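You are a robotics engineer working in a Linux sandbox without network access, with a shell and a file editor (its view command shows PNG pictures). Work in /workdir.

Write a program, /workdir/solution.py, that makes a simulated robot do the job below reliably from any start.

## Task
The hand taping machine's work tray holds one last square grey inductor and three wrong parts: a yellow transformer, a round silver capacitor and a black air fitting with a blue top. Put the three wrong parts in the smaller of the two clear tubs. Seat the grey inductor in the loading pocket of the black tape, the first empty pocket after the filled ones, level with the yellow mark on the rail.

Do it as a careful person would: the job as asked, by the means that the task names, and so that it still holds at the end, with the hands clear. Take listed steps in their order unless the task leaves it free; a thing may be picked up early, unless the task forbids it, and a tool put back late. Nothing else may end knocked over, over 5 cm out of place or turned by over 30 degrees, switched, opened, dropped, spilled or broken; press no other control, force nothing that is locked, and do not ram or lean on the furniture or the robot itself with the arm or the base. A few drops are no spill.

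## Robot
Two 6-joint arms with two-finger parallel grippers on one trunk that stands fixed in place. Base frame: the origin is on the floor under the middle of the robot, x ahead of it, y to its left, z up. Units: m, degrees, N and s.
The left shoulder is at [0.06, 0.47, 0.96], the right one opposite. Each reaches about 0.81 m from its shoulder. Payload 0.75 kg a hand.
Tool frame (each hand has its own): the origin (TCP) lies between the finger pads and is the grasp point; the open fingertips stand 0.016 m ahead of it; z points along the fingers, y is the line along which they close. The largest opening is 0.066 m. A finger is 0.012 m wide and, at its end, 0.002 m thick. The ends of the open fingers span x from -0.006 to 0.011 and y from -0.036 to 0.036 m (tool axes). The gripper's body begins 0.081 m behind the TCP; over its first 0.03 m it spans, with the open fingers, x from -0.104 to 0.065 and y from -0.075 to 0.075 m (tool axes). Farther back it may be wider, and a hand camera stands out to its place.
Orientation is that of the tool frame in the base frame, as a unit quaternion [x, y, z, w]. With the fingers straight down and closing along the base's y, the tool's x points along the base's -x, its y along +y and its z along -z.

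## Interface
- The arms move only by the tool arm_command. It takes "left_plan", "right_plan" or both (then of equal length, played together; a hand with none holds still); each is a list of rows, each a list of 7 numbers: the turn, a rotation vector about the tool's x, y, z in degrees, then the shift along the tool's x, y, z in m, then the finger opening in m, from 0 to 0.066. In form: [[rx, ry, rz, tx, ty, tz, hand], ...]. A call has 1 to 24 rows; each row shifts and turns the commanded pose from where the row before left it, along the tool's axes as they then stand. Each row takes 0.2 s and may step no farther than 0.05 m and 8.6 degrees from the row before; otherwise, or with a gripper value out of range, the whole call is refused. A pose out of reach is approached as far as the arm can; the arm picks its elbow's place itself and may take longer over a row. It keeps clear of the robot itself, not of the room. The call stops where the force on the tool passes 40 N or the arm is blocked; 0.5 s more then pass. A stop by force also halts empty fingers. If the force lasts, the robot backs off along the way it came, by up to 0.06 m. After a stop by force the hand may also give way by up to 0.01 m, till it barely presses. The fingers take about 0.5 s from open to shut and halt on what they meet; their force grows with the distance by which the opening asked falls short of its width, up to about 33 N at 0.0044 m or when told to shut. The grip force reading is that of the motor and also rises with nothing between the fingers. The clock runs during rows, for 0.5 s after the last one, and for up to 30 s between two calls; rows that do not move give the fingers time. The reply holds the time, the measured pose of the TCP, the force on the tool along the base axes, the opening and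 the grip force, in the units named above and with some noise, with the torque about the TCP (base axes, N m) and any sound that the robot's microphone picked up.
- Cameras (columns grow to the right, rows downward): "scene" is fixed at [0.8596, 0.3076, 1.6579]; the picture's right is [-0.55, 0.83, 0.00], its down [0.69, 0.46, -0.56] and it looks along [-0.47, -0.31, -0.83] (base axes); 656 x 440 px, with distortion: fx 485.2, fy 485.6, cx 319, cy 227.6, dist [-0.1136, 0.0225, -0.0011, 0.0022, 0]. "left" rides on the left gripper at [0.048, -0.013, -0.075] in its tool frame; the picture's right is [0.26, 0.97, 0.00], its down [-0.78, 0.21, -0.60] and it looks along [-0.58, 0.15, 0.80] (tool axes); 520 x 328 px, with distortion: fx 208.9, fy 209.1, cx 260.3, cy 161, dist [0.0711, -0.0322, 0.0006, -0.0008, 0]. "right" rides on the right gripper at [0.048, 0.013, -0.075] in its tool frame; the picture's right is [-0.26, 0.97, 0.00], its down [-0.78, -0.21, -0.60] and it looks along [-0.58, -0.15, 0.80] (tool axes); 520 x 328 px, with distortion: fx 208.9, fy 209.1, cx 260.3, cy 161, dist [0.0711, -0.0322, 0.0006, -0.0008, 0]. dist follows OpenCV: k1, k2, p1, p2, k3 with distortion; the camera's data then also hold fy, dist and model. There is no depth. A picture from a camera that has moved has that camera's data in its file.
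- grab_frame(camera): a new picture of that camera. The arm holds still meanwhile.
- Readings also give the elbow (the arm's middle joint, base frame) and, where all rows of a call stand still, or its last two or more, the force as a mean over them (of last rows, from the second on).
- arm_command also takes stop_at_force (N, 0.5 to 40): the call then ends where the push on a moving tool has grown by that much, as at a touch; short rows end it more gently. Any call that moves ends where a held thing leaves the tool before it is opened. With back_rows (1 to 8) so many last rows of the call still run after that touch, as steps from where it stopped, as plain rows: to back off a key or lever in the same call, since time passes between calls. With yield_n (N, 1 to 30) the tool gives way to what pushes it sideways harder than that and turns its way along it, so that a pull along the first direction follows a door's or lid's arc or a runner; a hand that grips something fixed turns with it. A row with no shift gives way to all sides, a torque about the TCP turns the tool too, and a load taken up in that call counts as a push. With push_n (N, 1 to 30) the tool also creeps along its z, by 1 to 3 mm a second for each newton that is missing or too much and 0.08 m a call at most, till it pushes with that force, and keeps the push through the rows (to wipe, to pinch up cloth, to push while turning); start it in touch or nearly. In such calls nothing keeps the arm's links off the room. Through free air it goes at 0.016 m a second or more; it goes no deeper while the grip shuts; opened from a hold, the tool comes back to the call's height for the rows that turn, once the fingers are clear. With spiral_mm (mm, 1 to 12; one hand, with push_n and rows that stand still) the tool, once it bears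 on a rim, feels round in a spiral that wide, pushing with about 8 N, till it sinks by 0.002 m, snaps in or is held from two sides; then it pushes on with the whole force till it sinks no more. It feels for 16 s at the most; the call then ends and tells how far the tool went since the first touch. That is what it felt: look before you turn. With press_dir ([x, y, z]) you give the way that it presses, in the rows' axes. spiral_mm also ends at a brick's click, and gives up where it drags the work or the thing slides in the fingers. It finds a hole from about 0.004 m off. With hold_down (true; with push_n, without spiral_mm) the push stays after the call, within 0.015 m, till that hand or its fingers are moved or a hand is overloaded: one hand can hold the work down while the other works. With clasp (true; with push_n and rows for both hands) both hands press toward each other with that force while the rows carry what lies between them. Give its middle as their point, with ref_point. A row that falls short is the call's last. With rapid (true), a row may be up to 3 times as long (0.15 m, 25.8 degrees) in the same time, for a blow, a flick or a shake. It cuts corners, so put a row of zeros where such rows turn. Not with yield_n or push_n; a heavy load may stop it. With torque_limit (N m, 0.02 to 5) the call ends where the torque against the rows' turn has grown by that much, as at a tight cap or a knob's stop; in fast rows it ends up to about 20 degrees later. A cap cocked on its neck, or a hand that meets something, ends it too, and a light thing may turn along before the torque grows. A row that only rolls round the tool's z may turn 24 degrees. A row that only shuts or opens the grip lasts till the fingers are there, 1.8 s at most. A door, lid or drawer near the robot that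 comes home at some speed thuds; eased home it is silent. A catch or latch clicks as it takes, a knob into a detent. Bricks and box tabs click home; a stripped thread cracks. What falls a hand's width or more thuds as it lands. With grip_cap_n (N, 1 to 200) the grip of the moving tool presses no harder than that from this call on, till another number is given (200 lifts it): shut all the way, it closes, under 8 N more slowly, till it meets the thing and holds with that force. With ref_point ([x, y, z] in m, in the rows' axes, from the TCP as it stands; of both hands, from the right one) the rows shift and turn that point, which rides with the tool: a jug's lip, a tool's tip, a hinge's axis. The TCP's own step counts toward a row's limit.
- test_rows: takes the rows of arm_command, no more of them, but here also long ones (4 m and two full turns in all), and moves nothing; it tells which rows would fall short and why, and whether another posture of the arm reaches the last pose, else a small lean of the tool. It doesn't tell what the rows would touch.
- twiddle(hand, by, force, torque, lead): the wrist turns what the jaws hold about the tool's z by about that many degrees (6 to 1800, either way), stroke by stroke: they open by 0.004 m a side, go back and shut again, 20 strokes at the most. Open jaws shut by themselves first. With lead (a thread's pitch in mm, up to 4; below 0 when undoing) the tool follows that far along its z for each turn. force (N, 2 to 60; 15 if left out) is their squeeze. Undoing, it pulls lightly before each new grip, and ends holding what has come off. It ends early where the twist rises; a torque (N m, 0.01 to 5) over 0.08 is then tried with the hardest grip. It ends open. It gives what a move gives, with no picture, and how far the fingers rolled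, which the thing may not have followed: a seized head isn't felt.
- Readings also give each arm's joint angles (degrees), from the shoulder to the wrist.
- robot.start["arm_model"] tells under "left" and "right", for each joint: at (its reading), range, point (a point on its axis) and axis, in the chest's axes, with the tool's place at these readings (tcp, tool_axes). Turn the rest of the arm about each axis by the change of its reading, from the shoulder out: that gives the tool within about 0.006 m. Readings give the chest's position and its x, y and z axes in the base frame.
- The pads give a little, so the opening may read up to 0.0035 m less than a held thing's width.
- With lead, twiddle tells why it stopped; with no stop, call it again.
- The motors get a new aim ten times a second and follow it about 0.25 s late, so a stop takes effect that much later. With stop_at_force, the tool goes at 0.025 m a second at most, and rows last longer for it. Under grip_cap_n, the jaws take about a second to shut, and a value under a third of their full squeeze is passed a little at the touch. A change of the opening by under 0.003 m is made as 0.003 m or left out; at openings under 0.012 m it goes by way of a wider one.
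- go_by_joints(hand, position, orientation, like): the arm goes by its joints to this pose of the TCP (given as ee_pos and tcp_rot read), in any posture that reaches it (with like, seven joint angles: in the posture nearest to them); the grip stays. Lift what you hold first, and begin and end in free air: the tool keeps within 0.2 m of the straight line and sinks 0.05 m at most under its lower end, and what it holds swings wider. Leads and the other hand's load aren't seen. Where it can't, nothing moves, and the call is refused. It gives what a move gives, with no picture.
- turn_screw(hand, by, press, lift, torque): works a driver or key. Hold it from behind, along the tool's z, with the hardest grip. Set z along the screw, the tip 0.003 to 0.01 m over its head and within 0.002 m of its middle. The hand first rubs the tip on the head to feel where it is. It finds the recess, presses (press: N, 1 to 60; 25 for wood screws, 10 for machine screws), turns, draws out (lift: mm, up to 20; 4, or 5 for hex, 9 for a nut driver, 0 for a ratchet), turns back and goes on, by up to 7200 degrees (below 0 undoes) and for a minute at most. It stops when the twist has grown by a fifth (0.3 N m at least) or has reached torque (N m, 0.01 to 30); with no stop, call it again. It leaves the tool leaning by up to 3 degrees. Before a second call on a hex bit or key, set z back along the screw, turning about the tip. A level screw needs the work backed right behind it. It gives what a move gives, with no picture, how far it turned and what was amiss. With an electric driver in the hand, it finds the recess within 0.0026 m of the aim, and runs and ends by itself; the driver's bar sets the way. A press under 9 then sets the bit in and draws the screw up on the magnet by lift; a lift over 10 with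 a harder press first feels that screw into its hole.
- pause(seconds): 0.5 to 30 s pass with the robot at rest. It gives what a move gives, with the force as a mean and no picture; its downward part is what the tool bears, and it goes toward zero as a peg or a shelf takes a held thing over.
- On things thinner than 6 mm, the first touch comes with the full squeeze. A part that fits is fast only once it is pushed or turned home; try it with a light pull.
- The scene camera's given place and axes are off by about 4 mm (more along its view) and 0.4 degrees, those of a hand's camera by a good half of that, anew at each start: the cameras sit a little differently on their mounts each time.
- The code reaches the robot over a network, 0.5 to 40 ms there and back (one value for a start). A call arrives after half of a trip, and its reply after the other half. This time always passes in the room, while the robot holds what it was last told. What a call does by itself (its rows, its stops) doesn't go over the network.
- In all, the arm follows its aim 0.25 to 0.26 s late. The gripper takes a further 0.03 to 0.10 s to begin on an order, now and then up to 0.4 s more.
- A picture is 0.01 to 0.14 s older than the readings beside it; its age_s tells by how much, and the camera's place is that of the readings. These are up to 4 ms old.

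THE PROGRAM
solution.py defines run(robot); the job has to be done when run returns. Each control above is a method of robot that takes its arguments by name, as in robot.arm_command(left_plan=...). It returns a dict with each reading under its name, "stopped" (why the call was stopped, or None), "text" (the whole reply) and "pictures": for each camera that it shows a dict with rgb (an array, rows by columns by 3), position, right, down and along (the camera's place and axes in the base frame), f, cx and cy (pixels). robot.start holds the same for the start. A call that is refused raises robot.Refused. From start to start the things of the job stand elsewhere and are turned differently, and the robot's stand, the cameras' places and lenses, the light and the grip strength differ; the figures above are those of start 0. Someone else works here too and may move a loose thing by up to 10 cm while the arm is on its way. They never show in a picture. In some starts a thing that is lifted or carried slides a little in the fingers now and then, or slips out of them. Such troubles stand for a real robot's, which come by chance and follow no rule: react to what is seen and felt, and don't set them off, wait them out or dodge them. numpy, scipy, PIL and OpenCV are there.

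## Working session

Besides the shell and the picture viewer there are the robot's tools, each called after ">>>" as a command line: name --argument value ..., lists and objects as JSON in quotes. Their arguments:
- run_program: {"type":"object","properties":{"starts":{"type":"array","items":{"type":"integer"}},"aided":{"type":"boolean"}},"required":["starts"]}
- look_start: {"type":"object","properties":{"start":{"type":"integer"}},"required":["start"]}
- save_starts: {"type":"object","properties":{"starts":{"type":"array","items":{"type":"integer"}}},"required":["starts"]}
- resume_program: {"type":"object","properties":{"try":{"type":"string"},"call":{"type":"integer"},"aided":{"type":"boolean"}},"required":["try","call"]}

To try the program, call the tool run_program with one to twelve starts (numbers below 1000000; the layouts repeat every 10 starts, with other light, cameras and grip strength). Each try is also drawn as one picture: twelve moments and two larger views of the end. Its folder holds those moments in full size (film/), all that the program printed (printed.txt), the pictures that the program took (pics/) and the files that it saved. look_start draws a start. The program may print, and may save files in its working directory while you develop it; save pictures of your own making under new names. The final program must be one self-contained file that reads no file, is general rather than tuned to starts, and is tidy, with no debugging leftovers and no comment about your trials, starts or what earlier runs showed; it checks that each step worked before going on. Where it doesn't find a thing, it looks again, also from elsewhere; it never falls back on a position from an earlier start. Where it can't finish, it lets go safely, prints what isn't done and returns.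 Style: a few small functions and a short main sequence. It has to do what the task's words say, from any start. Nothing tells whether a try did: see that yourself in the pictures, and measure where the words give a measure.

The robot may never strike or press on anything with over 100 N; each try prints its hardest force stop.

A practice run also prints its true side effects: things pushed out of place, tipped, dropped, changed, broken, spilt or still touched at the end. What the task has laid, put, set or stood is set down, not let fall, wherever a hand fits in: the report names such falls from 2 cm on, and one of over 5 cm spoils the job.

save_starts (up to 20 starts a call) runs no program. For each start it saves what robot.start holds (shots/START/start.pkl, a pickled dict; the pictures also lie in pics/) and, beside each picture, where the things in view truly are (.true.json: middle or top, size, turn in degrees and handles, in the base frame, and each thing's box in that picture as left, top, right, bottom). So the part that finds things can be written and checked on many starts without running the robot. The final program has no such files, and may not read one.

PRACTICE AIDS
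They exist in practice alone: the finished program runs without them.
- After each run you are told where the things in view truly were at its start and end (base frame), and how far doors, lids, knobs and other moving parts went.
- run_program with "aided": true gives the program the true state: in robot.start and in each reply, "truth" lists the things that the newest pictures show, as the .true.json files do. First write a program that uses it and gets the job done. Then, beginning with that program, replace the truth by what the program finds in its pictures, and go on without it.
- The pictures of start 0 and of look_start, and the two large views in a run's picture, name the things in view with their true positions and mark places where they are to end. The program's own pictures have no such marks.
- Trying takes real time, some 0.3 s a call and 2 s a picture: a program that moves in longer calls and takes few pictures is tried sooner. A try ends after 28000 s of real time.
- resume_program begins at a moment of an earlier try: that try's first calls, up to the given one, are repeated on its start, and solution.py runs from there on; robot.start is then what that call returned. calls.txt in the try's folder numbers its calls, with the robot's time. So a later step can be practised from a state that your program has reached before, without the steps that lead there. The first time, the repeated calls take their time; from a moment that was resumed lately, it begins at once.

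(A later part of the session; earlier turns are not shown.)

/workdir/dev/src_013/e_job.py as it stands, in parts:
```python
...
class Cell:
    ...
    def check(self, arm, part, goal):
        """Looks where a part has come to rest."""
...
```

>>> run_program --starts '[100,101,102,103,104,105,106,107,108,109]'

```text
start 100: the program ran to its end; ended at 335 s after 186 calls; force stops 0; side effects: none; picture: runs/019_start100/film.png
truly, at the start (base frame, m): transformer middle [0.495, -0.035, 0.803], turned 8.0 degrees; far hand taper reject tub middle [0.616, -0.064, 0.826], turned -106.0 degrees; capacitor middle [0.462, -0.103, 0.804], turned -44.0 degrees; air fitting middle [0.59, 0.289, 0.807], turned -19.0 degrees; inductor middle [0.542, 0.102, 0.807], turned -84.0 degrees; far hand taper loading pocket top [0.39, 0.16, 0.802], turned -90.0 degrees; far hand taper feed button middle [0.308, -0.01, 0.778], slid to -0.0 (shut 0.0, open 0.004); inductor feed tub middle [0.514, 0.16, 0.818], turned -86.0 degrees
truly, at the end (base frame, m): transformer middle [0.623, -0.075, 0.807], turned 51.0 degrees; far hand taper reject tub middle [0.616, -0.064, 0.826], turned -106.0 degrees; capacitor middle [0.642, -0.048, 0.808], turned -121.0 degrees; air fitting middle [0.61, -0.044, 0.811], turned -21.0 degrees; inductor middle [0.391, 0.158, 0.809], turned -87.0 degrees; far hand taper loading pocket top [0.39, 0.16, 0.802], turned -90.0 degrees; narrow carrier tape reel middle [0.459, -0.58, 0.828], turned 90.0 degrees; inductor feed tub middle [0.514, 0.16, 0.818], turned -86.0 degrees; far hand taper sealing head middle [0.39, 0.66, 0.834], slid to -0.0 (shut 0.0, open 0.011); far hand taper feed button middle [0.308, -0.01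, 0.778], slid to -0.0 (shut 0.0, open 0.004); far hand taper power switch middle [0.577, 0.66, 0.975], turned to 25.0 degrees (shut -25.0, open 25.0)
truly, parts that move: far hand taper feed button slides from 0 (shut) to 4 (open) mm: -0 at the start, -0 to -0 on the way, -0 at the end; far hand taper supply spindle turns from 0 (shut) to 360 (open) degrees: -0.1 at the start, -0.1 to -0.1 on the way, -0.1 at the end; far hand taper sealing head slides from 0 (shut) to 11 (open) mm: -0 at the start, -0 to -0 on the way, -0 at the end; far hand taper power switch turns from -25 (shut) to 25 (open) degrees: 25 at the start, 25 to 25 on the way, 25 at the end; far hand taper heat dial turns from 0 (shut) to 210 (open) degrees: 140 at the start, 140 to 140 on the way, 140 at the end; far hand taper emergency stop button slides from 0 (shut) to 12 (open) mm: 0 at the start, 0 to 0 on the way, 0 at the end

start 101: the program ran to its end; ended at 295 s after 164 calls; force stops 0; side effects: none; picture: runs/019_start101/film.png
truly, at the start (base frame, m): transformer middle [0.501, 0.029, 0.803], turned 107.0 degrees; far hand taper reject tub middle [0.62, -0.007, 0.826], turned -177.0 degrees; capacitor middle [0.473, -0.1, 0.804], turned 108.0 degrees; air fitting middle [0.582, 0.326, 0.807], turned -136.0 degrees; inductor middle [0.579, 0.122, 0.807], turned -84.0 degrees; far hand taper loading pocket top [0.39, 0.16, 0.802], turned -90.0 degrees; far hand taper feed button middle [0.308, -0.01, 0.778], slid to -0.0 (shut 0.0, open 0.004); inductor feed tub middle [0.55, 0.18, 0.818], turned -86.0 degrees
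truly, at the end (base frame, m): transformer middle [0.603, 0.014, 0.809], turned 148.0 degrees; far hand taper reject tub middle [0.62, -0.007, 0.826], turned -177.0 degrees; capacitor middle [0.62, -0.032, 0.808], turned 177.0 degrees; air fitting middle [0.592, -0.036, 0.811], turned -180.0 degrees; inductor middle [0.391, 0.161, 0.809], turned -93.0 degrees; far hand taper loading pocket top [0.39, 0.16, 0.802], turned -90.0 degrees; narrow carrier tape reel middle [0.459, -0.58, 0.828], turned 90.0 degrees; far hand taper sealing head middle [0.39, 0.66, 0.834], slid to -0.0 (shut 0.0, open 0.011); inductor feed tub middle [0.55, 0.18, 0.818], turned -86.0 degrees; far hand taper feed button middle [0.308, -0.01, 0.778], slid to -0.0 (shut 0.0, open 0.004)
truly, parts that move: far hand taper feed button slides from 0 (shut) to 4 (open) mm: -0 at the start, -0 to -0 on the way, -0 at the end; far hand taper supply spindle turns from 0 (shut) to 360 (open) degrees: -0.1 at the start, -0.1 to -0.1 on the way, -0.1 at the end; far hand taper sealing head slides from 0 (shut) to 11 (open) mm: -0 at the start, -0 to -0 on the way, -0 at the end; far hand taper power switch turns from -25 (shut) to 25 (open) degrees: 25 at the start, 25 to 25 on the way, 25 at the end; far hand taper heat dial turns from 0 (shut) to 210 (open) degrees: 140 at the start, 140 to 140 on the way, 140 at the end; far hand taper emergency stop button slides from 0 (shut) to 12 (open) mm: 0 at the start, 0 to 0 on the way, 0 at the end

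start 102: the program ran to its end; ended at 335 s after 189 calls; force stops 0; side effects: none; picture: runs/019_start102/film.png
truly, at the start (base frame, m): transformer middle [0.494, -0.148, 0.803], turned -127.0 degrees; far hand taper reject tub middle [0.611, -0.136, 0.826], turned 171.0 degrees; capacitor middle [0.462, -0.105, 0.804], turned 113.0 degrees; air fitting middle [0.555, 0.247, 0.807], turned -68.0 degrees; inductor middle [0.542, 0.051, 0.807], turned -84.0 degrees; far hand taper loading pocket top [0.39, 0.11, 0.802], turned -90.0 degrees; far hand taper feed button middle [0.308, -0.06, 0.778], slid to -0.0 (shut 0.0, open 0.004); inductor feed tub middle [0.513, 0.11, 0.818], turned -86.0 degrees
truly, at the end (base frame, m): transformer middle [0.603, -0.116, 0.807], turned -18.0 degrees; far hand taper reject tub middle [0.612, -0.135, 0.826], turned 171.0 degrees; capacitor middle [0.592, -0.148, 0.808], turned 155.0 degrees; air fitting middle [0.649, -0.127, 0.811], turned -64.0 degrees; inductor middle [0.39, 0.109, 0.809], turned -90.0 degrees; far hand taper loading pocket top [0.39, 0.11, 0.802], turned -90.0 degrees; far hand taper sealing head middle [0.39, 0.61, 0.834], slid to -0.0 (shut 0.0, open 0.011); far hand taper feed button middle [0.308, -0.06, 0.778], slid to -0.0 (shut 0.0, open 0.004); narrow carrier tape reel middle [0.459, -0.63, 0.828], turned 90.0 degrees; far hand taper power switch middle [0.577, 0.61, 0.975], turned to 25.0 degrees (shut -25.0, open 25.0); inductor feed tub middle [0.513, 0.11, 0.818], turned -86.0 degrees; far hand taper heat dial middle [0.579, 0.6, 0.885], turned to 140.0 degrees (shut 0.0, open 210.0)
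truly, parts that move: far hand taper feed button slides from 0 (shut) to 4 (open) mm: -0 at the start, -0 to -0 on the way, -0 at the end; far hand taper supply spindle turns from 0 (shut) to 360 (open) degrees: -0.1 at the start, -0.1 to -0.1 on the way, -0.1 at the end; far hand taper sealing head slides from 0 (shut) to 11 (open) mm: -0 at the start, -0 to -0 on the way, -0 at the end; far hand taper power switch turns from -25 (shut) to 25 (open) degrees: 25 at the start, 25 to 25 on the way, 25 at the end; far hand taper heat dial turns from 0 (shut) to 210 (open) degrees: 140 at the start, 140 to 140 on the way, 140 at the end; far hand taper emergency stop button slides from 0 (shut) to 12 (open) mm: 0 at the start, 0 to 0 on the way, 0 at the end

start 103: the program ran to its end; ended at 329 s after 183 calls; force stops 2, the hardest at 40 N; side effects: none; picture: runs/019_start103/film.png
truly, at the start (base frame, m): transformer middle [0.48, -0.081, 0.803], turned 47.0 degrees; far hand taper reject tub middle [0.635, -0.024, 0.826], turned -93.0 degrees; capacitor middle [0.522, -0.061, 0.804], turned -128.0 degrees; air fitting middle [0.47, 0.342, 0.807], turned 99.0 degrees; inductor middle [0.579, 0.143, 0.807], turned -84.0 degrees; far hand taper loading pocket top [0.39, 0.16, 0.802], turned -90.0 degrees; far hand taper feed button middle [0.308, -0.01, 0.778], slid to -0.0 (shut 0.0, open 0.004); inductor feed tub middle [0.55, 0.201, 0.818], turned -86.0 degrees
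truly, at the end (base frame, m): transformer middle [0.644, -0.015, 0.807], turned 49.0 degrees; far hand taper reject tub middle [0.635, -0.024, 0.826], turned -93.0 degrees; capacitor middle [0.669, -0.043, 0.808], turned -96.0 degrees; air fitting middle [0.612, -0.024, 0.809], turned 72.0 degrees; inductor middle [0.389, 0.16, 0.809], turned -90.0 degrees; far hand taper loading pocket top [0.39, 0.16, 0.802], turned -90.0 degrees; narrow carrier tape reel middle [0.459, -0.58, 0.828], turned 90.0 degrees; far hand taper sealing head middle [0.39, 0.66, 0.834], slid to -0.0 (shut 0.0, open 0.011); inductor feed tub middle [0.55, 0.201, 0.818], turned -86.0 degrees; far hand taper feed button middle [0.308, -0.01, 0.778], slid to -0.0 (shut 0.0, open 0.004); far hand taper power switch middle [0.577, 0.66, 0.975], turned to 25.0 degrees (shut -25.0, open 25.0)
truly, parts that move: far hand taper feed button slides from 0 (shut) to 4 (open) mm: -0 at the start, -0 to -0 on the way, -0 at the end; far hand taper supply spindle turns from 0 (shut) to 360 (open) degrees: -0.1 at the start, -0.1 to -0.1 on the way, -0.1 at the end; far hand taper sealing head slides from 0 (shut) to 11 (open) mm: -0 at the start, -0 to -0 on the way, -0 at the end; far hand taper power switch turns from -25 (shut) to 25 (open) degrees: 25 at the start, 25 to 25 on the way, 25 at the end; far hand taper heat dial turns from 0 (shut) to 210 (open) degrees: 140 at the start, 140 to 140 on the way, 140 at the end; far hand taper emergency stop button slides from 0 (shut) to 12 (open) mm: 0 at the start, 0 to 0 on the way, 0 at the end

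start 104: the program ran to its end; ended at 331 s after 179 calls; force stops 0; side effects: none; picture: runs/019_start104/film.png
truly, at the start (base frame, m): transformer middle [0.468, -0.037, 0.803], turned 87.0 degrees; far hand taper reject tub middle [0.61, -0.084, 0.826], turned 165.0 degrees; capacitor middle [0.468, -0.098, 0.804], turned 102.0 degrees; air fitting middle [0.582, 0.303, 0.807], turned -89.0 degrees; inductor middle [0.542, 0.052, 0.807], turned -84.0 degrees; far hand taper loading pocket top [0.39, 0.11, 0.802], turned -90.0 degrees; far hand taper feed button middle [0.308, -0.06, 0.778], slid to -0.0 (shut 0.0, open 0.004); inductor feed tub middle [0.513, 0.11, 0.818], turned -86.0 degrees
truly, at the end (base frame, m): transformer middle [0.603, -0.079, 0.807], turned 54.0 degrees; far hand taper reject tub middle [0.61, -0.084, 0.826], turned 165.0 degrees; capacitor middle [0.637, -0.066, 0.808], turned 118.0 degrees; air fitting middle [0.589, -0.052, 0.811], turned -117.0 degrees; inductor middle [0.39, 0.11, 0.809], turned -90.0 degrees; far hand taper loading pocket top [0.39, 0.11, 0.802], turned -90.0 degrees; far hand taper feed button middle [0.308, -0.06, 0.778], slid to -0.0 (shut 0.0, open 0.004); narrow carrier tape reel middle [0.459, -0.63, 0.828], turned 90.0 degrees; far hand taper supply spindle middle [0.468, -0.63, 0.83], turned to -0.1 degrees (shut 0.0, open 360.0); inductor feed tub middle [0.513, 0.111, 0.818], turned -86.0 degrees
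truly, parts that move: far hand taper feed button slides from 0 (shut) to 4 (open) mm: -0 at the start, -0 to -0 on the way, -0 at the end; far hand taper supply spindle turns from 0 (shut) to 360 (open) degrees: -0.1 at the start, -0.1 to -0.1 on the way, -0.1 at the end; far hand taper sealing head slides from 0 (shut) to 11 (open) mm: -0 at the start, -0 to -0 on the way, -0 at the end; far hand taper heat dial turns from 0 (shut) to 210 (open) degrees: 140 at the start, 140 to 140 on the way, 140 at the end; far hand taper power switch turns from -25 (shut) to 25 (open) degrees: 25 at the start, 25 to 25 on the way, 25 at the end; far hand taper emergency stop button slides from 0 (shut) to 12 (open) mm: 0 at the start, 0 to 0 on the way, 0 at the end

start 105: the program ran to its end; ended at 345 s after 191 calls; force stops 0; side effects: none; picture: runs/019_start105/film.png
truly, at the start (base frame, m): transformer middle [0.519, -0.078, 0.803], turned 87.0 degrees; far hand taper reject tub middle [0.605, -0.115, 0.826], turned -93.0 degrees; capacitor middle [0.521, -0.188, 0.804], turned -78.0 degrees; air fitting middle [0.539, 0.251, 0.807], turned 79.0 degrees; inductor middle [0.549, 0.052, 0.807], turned -84.0 degrees; far hand taper loading pocket top [0.39, 0.11, 0.802], turned -90.0 degrees; inductor feed tub middle [0.52, 0.11, 0.818], turned -86.0 degrees; far hand taper feed button middle [0.308, -0.06, 0.778], slid to -0.0 (shut 0.0, open 0.004)
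truly, at the end (base frame, m): transformer middle [0.649, -0.108, 0.807], turned 100.0 degrees; far hand taper reject tub middle [0.634, -0.122, 0.826], turned -93.0 degrees; capacitor middle [0.643, -0.067, 0.808], turned -27.0 degrees; air fitting middle [0.617, -0.077, 0.809], turned -38.0 degrees; inductor middle [0.389, 0.109, 0.809], turned -89.0 degrees; far hand taper loading pocket top [0.39, 0.11, 0.802], turned -90.0 degrees; far hand taper feed button middle [0.308, -0.06, 0.778], slid to -0.0 (shut 0.0, open 0.004); narrow carrier tape reel middle [0.459, -0.63, 0.828], turned 90.0 degrees; far hand taper supply spindle middle [0.468, -0.63, 0.83], turned to -0.1 degrees (shut 0.0, open 360.0); inductor feed tub middle [0.52, 0.11, 0.818], turned -86.0 degrees
truly, parts that move: far hand taper feed button slides from 0 (shut) to 4 (open) mm: -0 at the start, -0 to -0 on the way, -0 at the end; far hand taper supply spindle turns from 0 (shut) to 360 (open) degrees: -0.1 at the start, -0.1 to -0.1 on the way, -0.1 at the end; far hand taper sealing head slides from 0 (shut) to 11 (open) mm: -0 at the start, -0 to -0 on the way, -0 at the end; far hand taper heat dial turns from 0 (shut) to 210 (open) degrees: 140 at the start, 140 to 140 on the way, 140 at the end

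start 106: the program ran to its end; ended at 351 s after 202 calls; force stops 0; side effects: none; picture: runs/019_start106/film.png
truly, at the start (base frame, m): transformer middle [0.541, -0.126, 0.803], turned 129.0 degrees; far hand taper reject tub middle [0.635, -0.081, 0.826], turned -93.0 degrees; capacitor middle [0.49, -0.073, 0.804], turned -96.0 degrees; air fitting middle [0.562, 0.295, 0.807], turned 82.0 degrees; inductor middle [0.579, 0.086, 0.807], turned -84.0 degrees; far hand taper loading pocket top [0.39, 0.11, 0.802], turned -90.0 degrees; far hand taper feed button middle [0.308, -0.06, 0.778], slid to -0.0 (shut 0.0, open 0.004); inductor feed tub middle [0.55, 0.144, 0.818], turned -86.0 degrees; far hand taper sealing head middle [0.39, 0.61, 0.834], slid to -0.0 (shut 0.0, open 0.011)
truly, at the end (base frame, m): far hand taper reject tub middle [0.635, -0.081, 0.826], turned -93.0 degrees; capacitor middle [0.631, -0.105, 0.808], turned 83.0 degrees; air fitting middle [0.653, -0.117, 0.811], turned 22.0 degrees; inductor middle [0.391, 0.111, 0.809], turned -90.0 degrees; far hand taper loading pocket top [0.39, 0.11, 0.802], turned -90.0 degrees; far hand taper sealing head middle [0.39, 0.61, 0.834], slid to -0.0 (shut 0.0, open 0.011); far hand taper feed button middle [0.308, -0.06, 0.778], slid to -0.0 (shut 0.0, open 0.004); narrow carrier tape reel middle [0.459, -0.63, 0.828], turned 90.0 degrees; inductor feed tub middle [0.55, 0.144, 0.818], turned -86.0 degrees; far hand taper heat dial middle [0.579, 0.6, 0.885], turned to 140.0 degrees (shut 0.0, open 210.0)
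truly, parts that move: far hand taper feed button slides from 0 (shut) to 4 (open) mm: -0 at the start, -0 to -0 on the way, -0 at the end; far hand taper sealing head slides from 0 (shut) to 11 (open) mm: -0 at the start, -0 to -0 on the way, -0 at the end; far hand taper supply spindle turns from 0 (shut) to 360 (open) degrees: -0.1 at the start, -0.1 to -0.1 on the way, -0.1 at the end; far hand taper heat dial turns from 0 (shut) to 210 (open) degrees: 140 at the start, 140 to 140 on the way, 140 at the end; far hand taper power switch turns from -25 (shut) to 25 (open) degrees: 25 at the start, 25 to 25 on the way, 25 at the end

start 107: the program ran to its end; ended at 387 s after 224 calls; force stops 0; side effects: none; picture: runs/019_start107/film.png
truly, at the start (base frame, m): transformer middle [0.516, -0.004, 0.803], turned -81.0 degrees; far hand taper reject tub middle [0.606, -0.065, 0.826], turned -93.0 degrees; capacitor middle [0.467, -0.079, 0.804], turned -70.0 degrees; air fitting middle [0.576, 0.291, 0.807], turned 64.0 degrees; inductor middle [0.55, 0.102, 0.807], turned -84.0 degrees; far hand taper loading pocket top [0.39, 0.16, 0.802], turned -90.0 degrees; far hand taper feed button middle [0.308, -0.01, 0.778], slid to -0.0 (shut 0.0, open 0.004); inductor feed tub middle [0.521, 0.16, 0.818], turned -86.0 degrees
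truly, at the end (base frame, m): transformer middle [0.622, -0.059, 0.807], turned -74.0 degrees; far hand taper reject tub middle [0.606, -0.065, 0.826], turned -93.0 degrees; capacitor middle [0.636, -0.032, 0.808], turned -23.0 degrees; air fitting middle [0.6, -0.068, 0.811], turned 85.0 degrees; inductor middle [0.391, 0.16, 0.809], turned -89.0 degrees; far hand taper loading pocket top [0.39, 0.16, 0.802], turned -90.0 degrees; narrow carrier tape reel middle [0.459, -0.58, 0.828], turned 90.0 degrees; far hand taper supply spindle middle [0.468, -0.58, 0.83], turned to -0.1 degrees (shut 0.0, open 360.0); inductor feed tub middle [0.521, 0.16, 0.818], turned -86.0 degrees; far hand taper feed button middle [0.308, -0.01, 0.778], slid to -0.0 (shut 0.0, open 0.004)
truly, parts that move: far hand taper feed button slides from 0 (shut) to 4 (open) mm: -0 at the start, -0 to -0 on the way, -0 at the end; far hand taper supply spindle turns from 0 (shut) to 360 (open) degrees: -0.1 at the start, -0.1 to -0.1 on the way, -0.1 at the end; far hand taper sealing head slides from 0 (shut) to 11 (open) mm: -0 at the start, -0 to -0 on the way, -0 at the end; far hand taper power switch turns from -25 (shut) to 25 (open) degrees: 25 at the start, 25 to 25 on the way, 25 at the end; far hand taper heat dial turns from 0 (shut) to 210 (open) degrees: 140 at the start, 140 to 140 on the way, 140 at the end; far hand taper emergency stop button slides from 0 (shut) to 12 (open) mm: 0 at the start, 0 to 0 on the way, 0 at the end

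start 108: the program ran to its end; ended at 335 s after 181 calls; force stops 0; side effects: none; picture: runs/019_start108/film.png
truly, at the start (base frame, m): transformer middle [0.537, -0.078, 0.803], turned 70.0 degrees; far hand taper reject tub middle [0.671, -0.14, 0.826], turned 84.0 degrees; capacitor middle [0.58, -0.183, 0.804], turned -55.0 degrees; air fitting middle [0.618, 0.224, 0.807], turned 21.0 degrees; inductor middle [0.629, 0.035, 0.807], turned -84.0 degrees; far hand taper loading pocket top [0.44, 0.06, 0.802], turned -90.0 degrees; far hand taper feed button middle [0.358, -0.11, 0.778], slid to -0.0 (shut 0.0, open 0.004); inductor feed tub middle [0.6, 0.093, 0.818], turned -86.0 degrees
truly, at the end (base frame, m): transformer middle [0.682, -0.157, 0.807], turned 4.0 degrees; far hand taper reject tub middle [0.671, -0.14, 0.826], turned 84.0 degrees; capacitor middle [0.696, -0.118, 0.808], turned -78.0 degrees; air fitting middle [0.669, -0.088, 0.809], turned 2.0 degrees; inductor middle [0.438, 0.058, 0.809], turned -1.0 degrees; far hand taper loading pocket top [0.44, 0.06, 0.802], turned -90.0 degrees; far hand taper sealing head middle [0.44, 0.56, 0.834], slid to -0.0 (shut 0.0, open 0.011); far hand taper feed button middle [0.358, -0.11, 0.778], slid to -0.0 (shut 0.0, open 0.004); far hand taper power switch middle [0.627, 0.56, 0.975], turned to 25.0 degrees (shut -25.0, open 25.0); far hand taper heat dial middle [0.629, 0.55, 0.885], turned to 140.0 degrees (shut 0.0, open 210.0)
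truly, parts that move: far hand taper feed button slides from 0 (shut) to 4 (open) mm: -0 at the start, -0 to -0 on the way, -0 at the end; far hand taper sealing head slides from 0 (shut) to 11 (open) mm: -0 at the start, -0 to -0 on the way, -0 at the end; far hand taper power switch turns from -25 (shut) to 25 (open) degrees: 25 at the start, 25 to 25 on the way, 25 at the end; far hand taper heat dial turns from 0 (shut) to 210 (open) degrees: 140 at the start, 140 to 140 on the way, 140 at the end; far hand taper emergency stop button slides from 0 (shut) to 12 (open) mm: 0 at the start, 0 to 0 on the way, 0 at the end

start 109: the program ran to its end; ended at 320 s after 182 calls; force stops 0; side effects: none; picture: runs/019_start109/film.png
truly, at the start (base frame, m): transformer middle [0.471, -0.109, 0.803], turned -61.0 degrees; far hand taper reject tub middle [0.646, -0.104, 0.826], turned 84.0 degrees; capacitor middle [0.465, 0.013, 0.804], turned -42.0 degrees; air fitting middle [0.458, 0.291, 0.807], turned 100.0 degrees; inductor middle [0.579, 0.094, 0.807], turned -84.0 degrees; far hand taper loading pocket top [0.39, 0.11, 0.802], turned -90.0 degrees; far hand taper feed button middle [0.308, -0.06, 0.778], slid to -0.0 (shut 0.0, open 0.004); inductor feed tub middle [0.55, 0.152, 0.818], turned -86.0 degrees
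truly, at the end (base frame, m): transformer middle [0.656, -0.112, 0.807], turned -95.0 degrees; far hand taper reject tub middle [0.646, -0.104, 0.826], turned 84.0 degrees; capacitor middle [0.676, -0.05, 0.808], turned -58.0 degrees; air fitting middle [0.649, -0.045, 0.809], turned -4.0 degrees; inductor middle [0.388, 0.108, 0.809], turned -90.0 degrees; far hand taper loading pocket top [0.39, 0.11, 0.802], turned -90.0 degrees; far hand taper feed button middle [0.308, -0.06, 0.778], slid to -0.0 (shut 0.0, open 0.004); narrow carrier tape reel middle [0.459, -0.63, 0.828], turned 90.0 degrees; far hand taper supply spindle middle [0.468, -0.63, 0.83], turned to -0.1 degrees (shut 0.0, open 360.0); inductor feed tub middle [0.55, 0.152, 0.818], turned -86.0 degrees
truly, parts that move: far hand taper feed button slides from 0 (shut) to 4 (open) mm: -0 at the start, -0 to -0 on the way, -0 at the end; far hand taper supply spindle turns from 0 (shut) to 360 (open) degrees: -0.1 at the start, -0.1 to -0.1 on the way, -0.1 at the end; far hand taper sealing head slides from 0 (shut) to 11 (open) mm: -0 at the start, -0 to -0 on the way, -0 at the end; far hand taper power switch turns from -25 (shut) to 25 (open) degrees: 25 at the start, 25 to 25 on the way, 25 at the end; far hand taper heat dial turns from 0 (shut) to 210 (open) degrees: 140 at the start, 140 to 140 on the way, 140 at the end
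```

```bash
cd /workdir/runs; for r in 019_start10*; do echo "$r printed: [$(cat $r/printed.txt)]"; done; ls 019_start106 019_start106/film; ls 019_start106/pics | grep png | tr '\n' ' '; echo; head -5 019_start103/calls.txt; grep -n -i "stop\|force" 019_start103/calls.txt | head
```

```text
019_start100 printed: []
019_start101 printed: []
019_start102 printed: []
019_start103 printed: []
019_start104 printed: []
019_start105 printed: []
019_start106 printed: []
019_start107 printed: []
019_start108 printed: []
019_start109 printed: []
019_start106:
calls.txt
film
film.png
pics
printed.txt
solution.py

019_start106/film:
00_0s.png
01_32s.png
02_58s.png
03_88s.png
04_108s.png
05_130s.png
06_146s.png
07_178s.png
08_213s.png
09_252s.png
10_302s.png
11_351s.png
000_left.png 000_right.png 000_scene.png 006_left.png 010_left.png 013_left.png 017_left.png 020_left.png 027_right.png 030_right.png 034_right.png 037_right.png 040_right.png 044_right.png 046_right.png 055_right.png 057_right.png 066_right.png 069_right.png 073_right.png 076_right.png 078_right.png 087_right.png 090_right.png 098_right.png 102_right.png 105_right.png 111_left.png 113_left.png 123_left.png 136_right.png 138_right.png 142_right.png 145_right.png 154_right.png 157_right.png 166_right.png 169_right.png 172_right.png 179_left.png 181_left.png 188_left.png 197_left.png 199_left.png 208_left.png 216_left.png 226_left.png 228_left.png 231_left.png 
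1 21.8 s arm_command
2 22.5 s arm_command
3 25.5 s arm_command
4 26.2 s arm_command
5 26.2 s grab_frame
```

View /workdir/runs/019_start105/film.png

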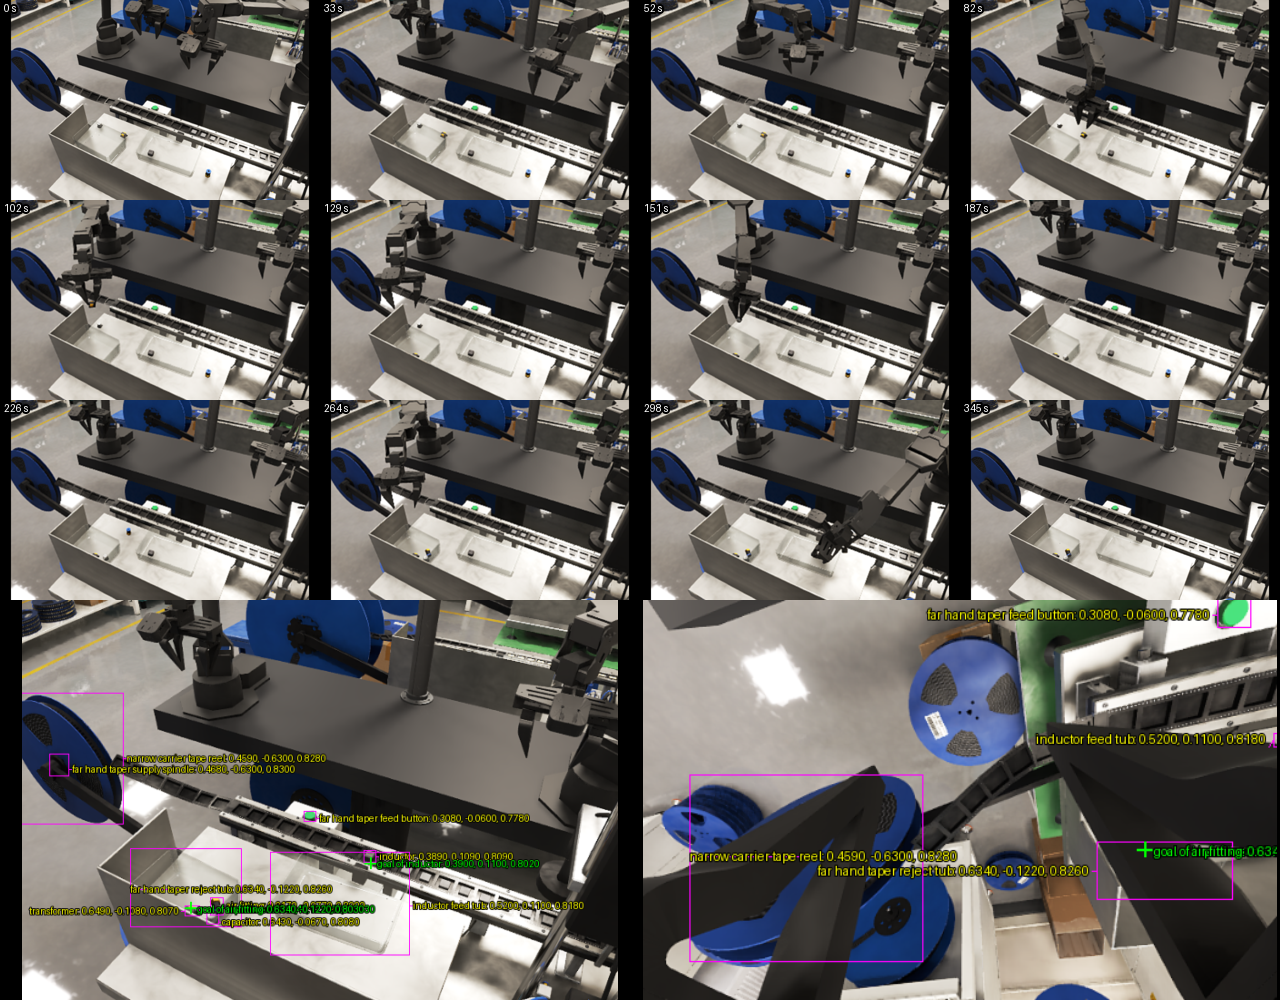

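```bash
cd /workdir/runs; ls 019_start105/pics | grep png | sed -n 13,24p | tr '\n' ' '; echo; grep grab 019_start105/calls.txt | sed -n 10,20p | tr '\n' ';'; echo; python3 - <<'EOF'
import cv2,glob,numpy as np
def pics(r,side): return sorted(p for p in glob.glob(f'/workdir/runs/019_start{r}/pics/*_{side}.png'))
rows=[pics(105,'right')[7:10],pics(106,'right')[-3:],pics(108,'left')[-3:]]
def lab(p):
    im=cv2.imread(p); cv2.putText(im,p.split('/')[-3][4:]+' '+p.split('/')[-1],(5,18),0,.55,(0,0,255),2); return im
cv2.imwrite('/tmp/check.png',np.vstack([np.hstack([lab(p) for p in r]) for r in rows]))
EOF
```

```text
040_right.png 044_right.png 046_right.png 054_right.png 057_right.png 060_right.png 063_right.png 068_right.png 076_right.png 080_right.png 083_right.png 087_right.png 
33 64.0 s grab_frame;36 83.0 s grab_frame;38 84.9 s grab_frame;44 94.6 s grab_frame;47 98.1 s grab_frame;49 101.9 s grab_frame;52 106.2 s grab_frame;56 116.2 s grab_frame;63 126.6 s grab_frame;66 129.8 s grab_frame;69 133.1 s grab_frame;
```

View /tmp/check.png

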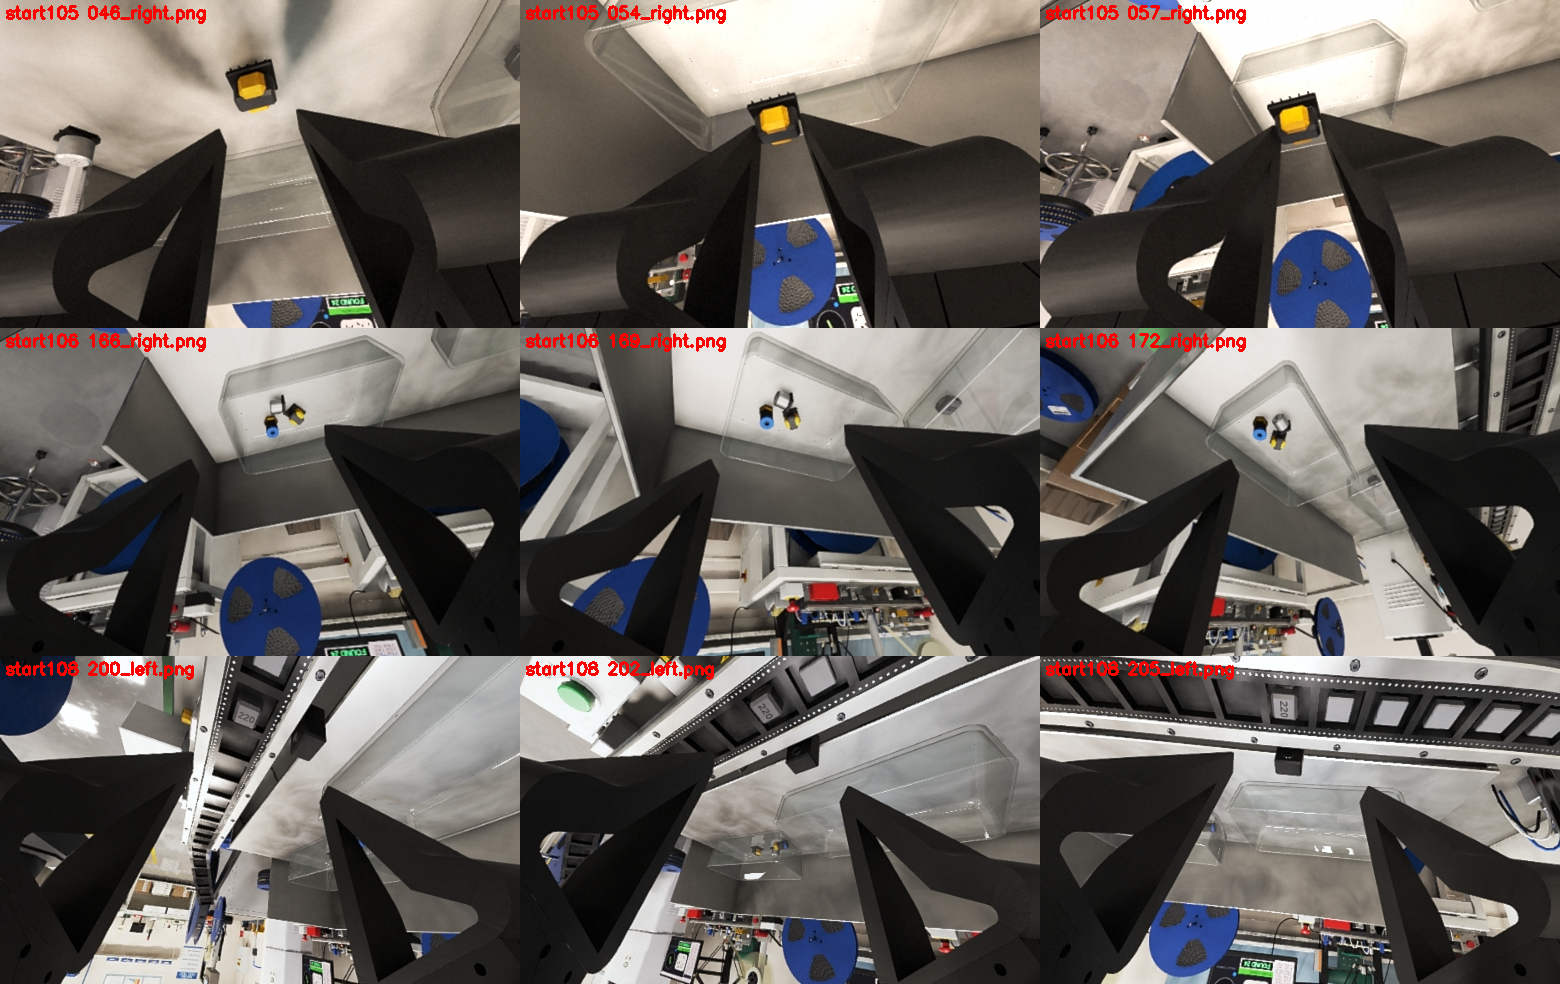

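```bash
cd /workdir/dev; cat > inside.py <<'EOF'
import numpy as np
def check(rows):
    for s,(tx,ty,yaw),parts,ind,pk in rows:
        c,n=np.cos(np.radians(yaw)),np.sin(np.radians(yaw))
        m=[min(.074-abs(c*(x-tx)+n*(y-ty)),.05-abs(c*(y-ty)-n*(x-tx)))*1e3 for x,y in parts]
        print(s,'mm inside the tub foot',np.round(m),'inductor off pocket %.1f mm'%(np.hypot(*np.subtract(ind,pk))*1e3))
if __name__=='__main__': check([
(100,(.616,-.064,-106),[(.623,-.075),(.642,-.048),(.61,-.044)],(.391,.158),(.39,.16)),
(101,(.62,-.007,-177),[(.603,.014),(.62,-.032),(.592,-.036)],(.391,.161),(.39,.16)),
(102,(.612,-.135,171),[(.603,-.116),(.592,-.148),(.649,-.127)],(.39,.109),(.39,.11)),
(103,(.635,-.024,-93),[(.644,-.015),(.669,-.043),(.612,-.024)],(.389,.16),(.39,.16)),
(104,(.61,-.084,165),[(.603,-.079),(.637,-.066),(.589,-.052)],(.39,.11),(.39,.11)),
(105,(.634,-.122,-93),[(.649,-.108),(.643,-.067),(.617,-.077)],(.389,.109),(.39,.11)),
(106,(.635,-.081,-93),[(.631,-.105),(.653,-.117)],(.391,.111),(.39,.11)),
(107,(.606,-.065,-93),[(.622,-.059),(.636,-.032),(.6,-.068)],(.391,.16),(.39,.16)),
(108,(.671,-.14,84),[(.682,-.157),(.696,-.118),(.669,-.088)],(.438,.058),(.44,.06)),
(109,(.646,-.104,84),[(.656,-.112),(.676,-.05),(.649,-.045)],(.388,.108),(.39,.11))])
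EOF
python3 inside.py; cp /workdir/solution.py /workdir/dev/final_019.py
```

```text
100 mm inside the tub foot [40. 29. 39.] inductor off pocket 2.2 mm
101 mm inside the tub foot [28. 25. 23.] inductor off pocket 1.4 mm
102 mm inside the tub foot [33. 34. 36.] inductor off pocket 1.0 mm
103 mm inside the tub foot [41. 15. 27.] inductor off pocket 1.0 mm
104 mm inside the tub foot [47. 26. 25.] inductor off pocket 0.0 mm
105 mm inside the tub foot [36. 19. 30.] inductor off pocket 1.4 mm
106 mm inside the tub foot [47. 30.] inductor off pocket 1.4 mm
107 mm inside the tub foot [34. 22. 44.] inductor off pocket 1.0 mm
108 mm inside the tub foot [37. 27. 22.] inductor off pocket 2.8 mm
109 mm inside the tub foot [39. 17. 15.] inductor off pocket 2.8 mm
```

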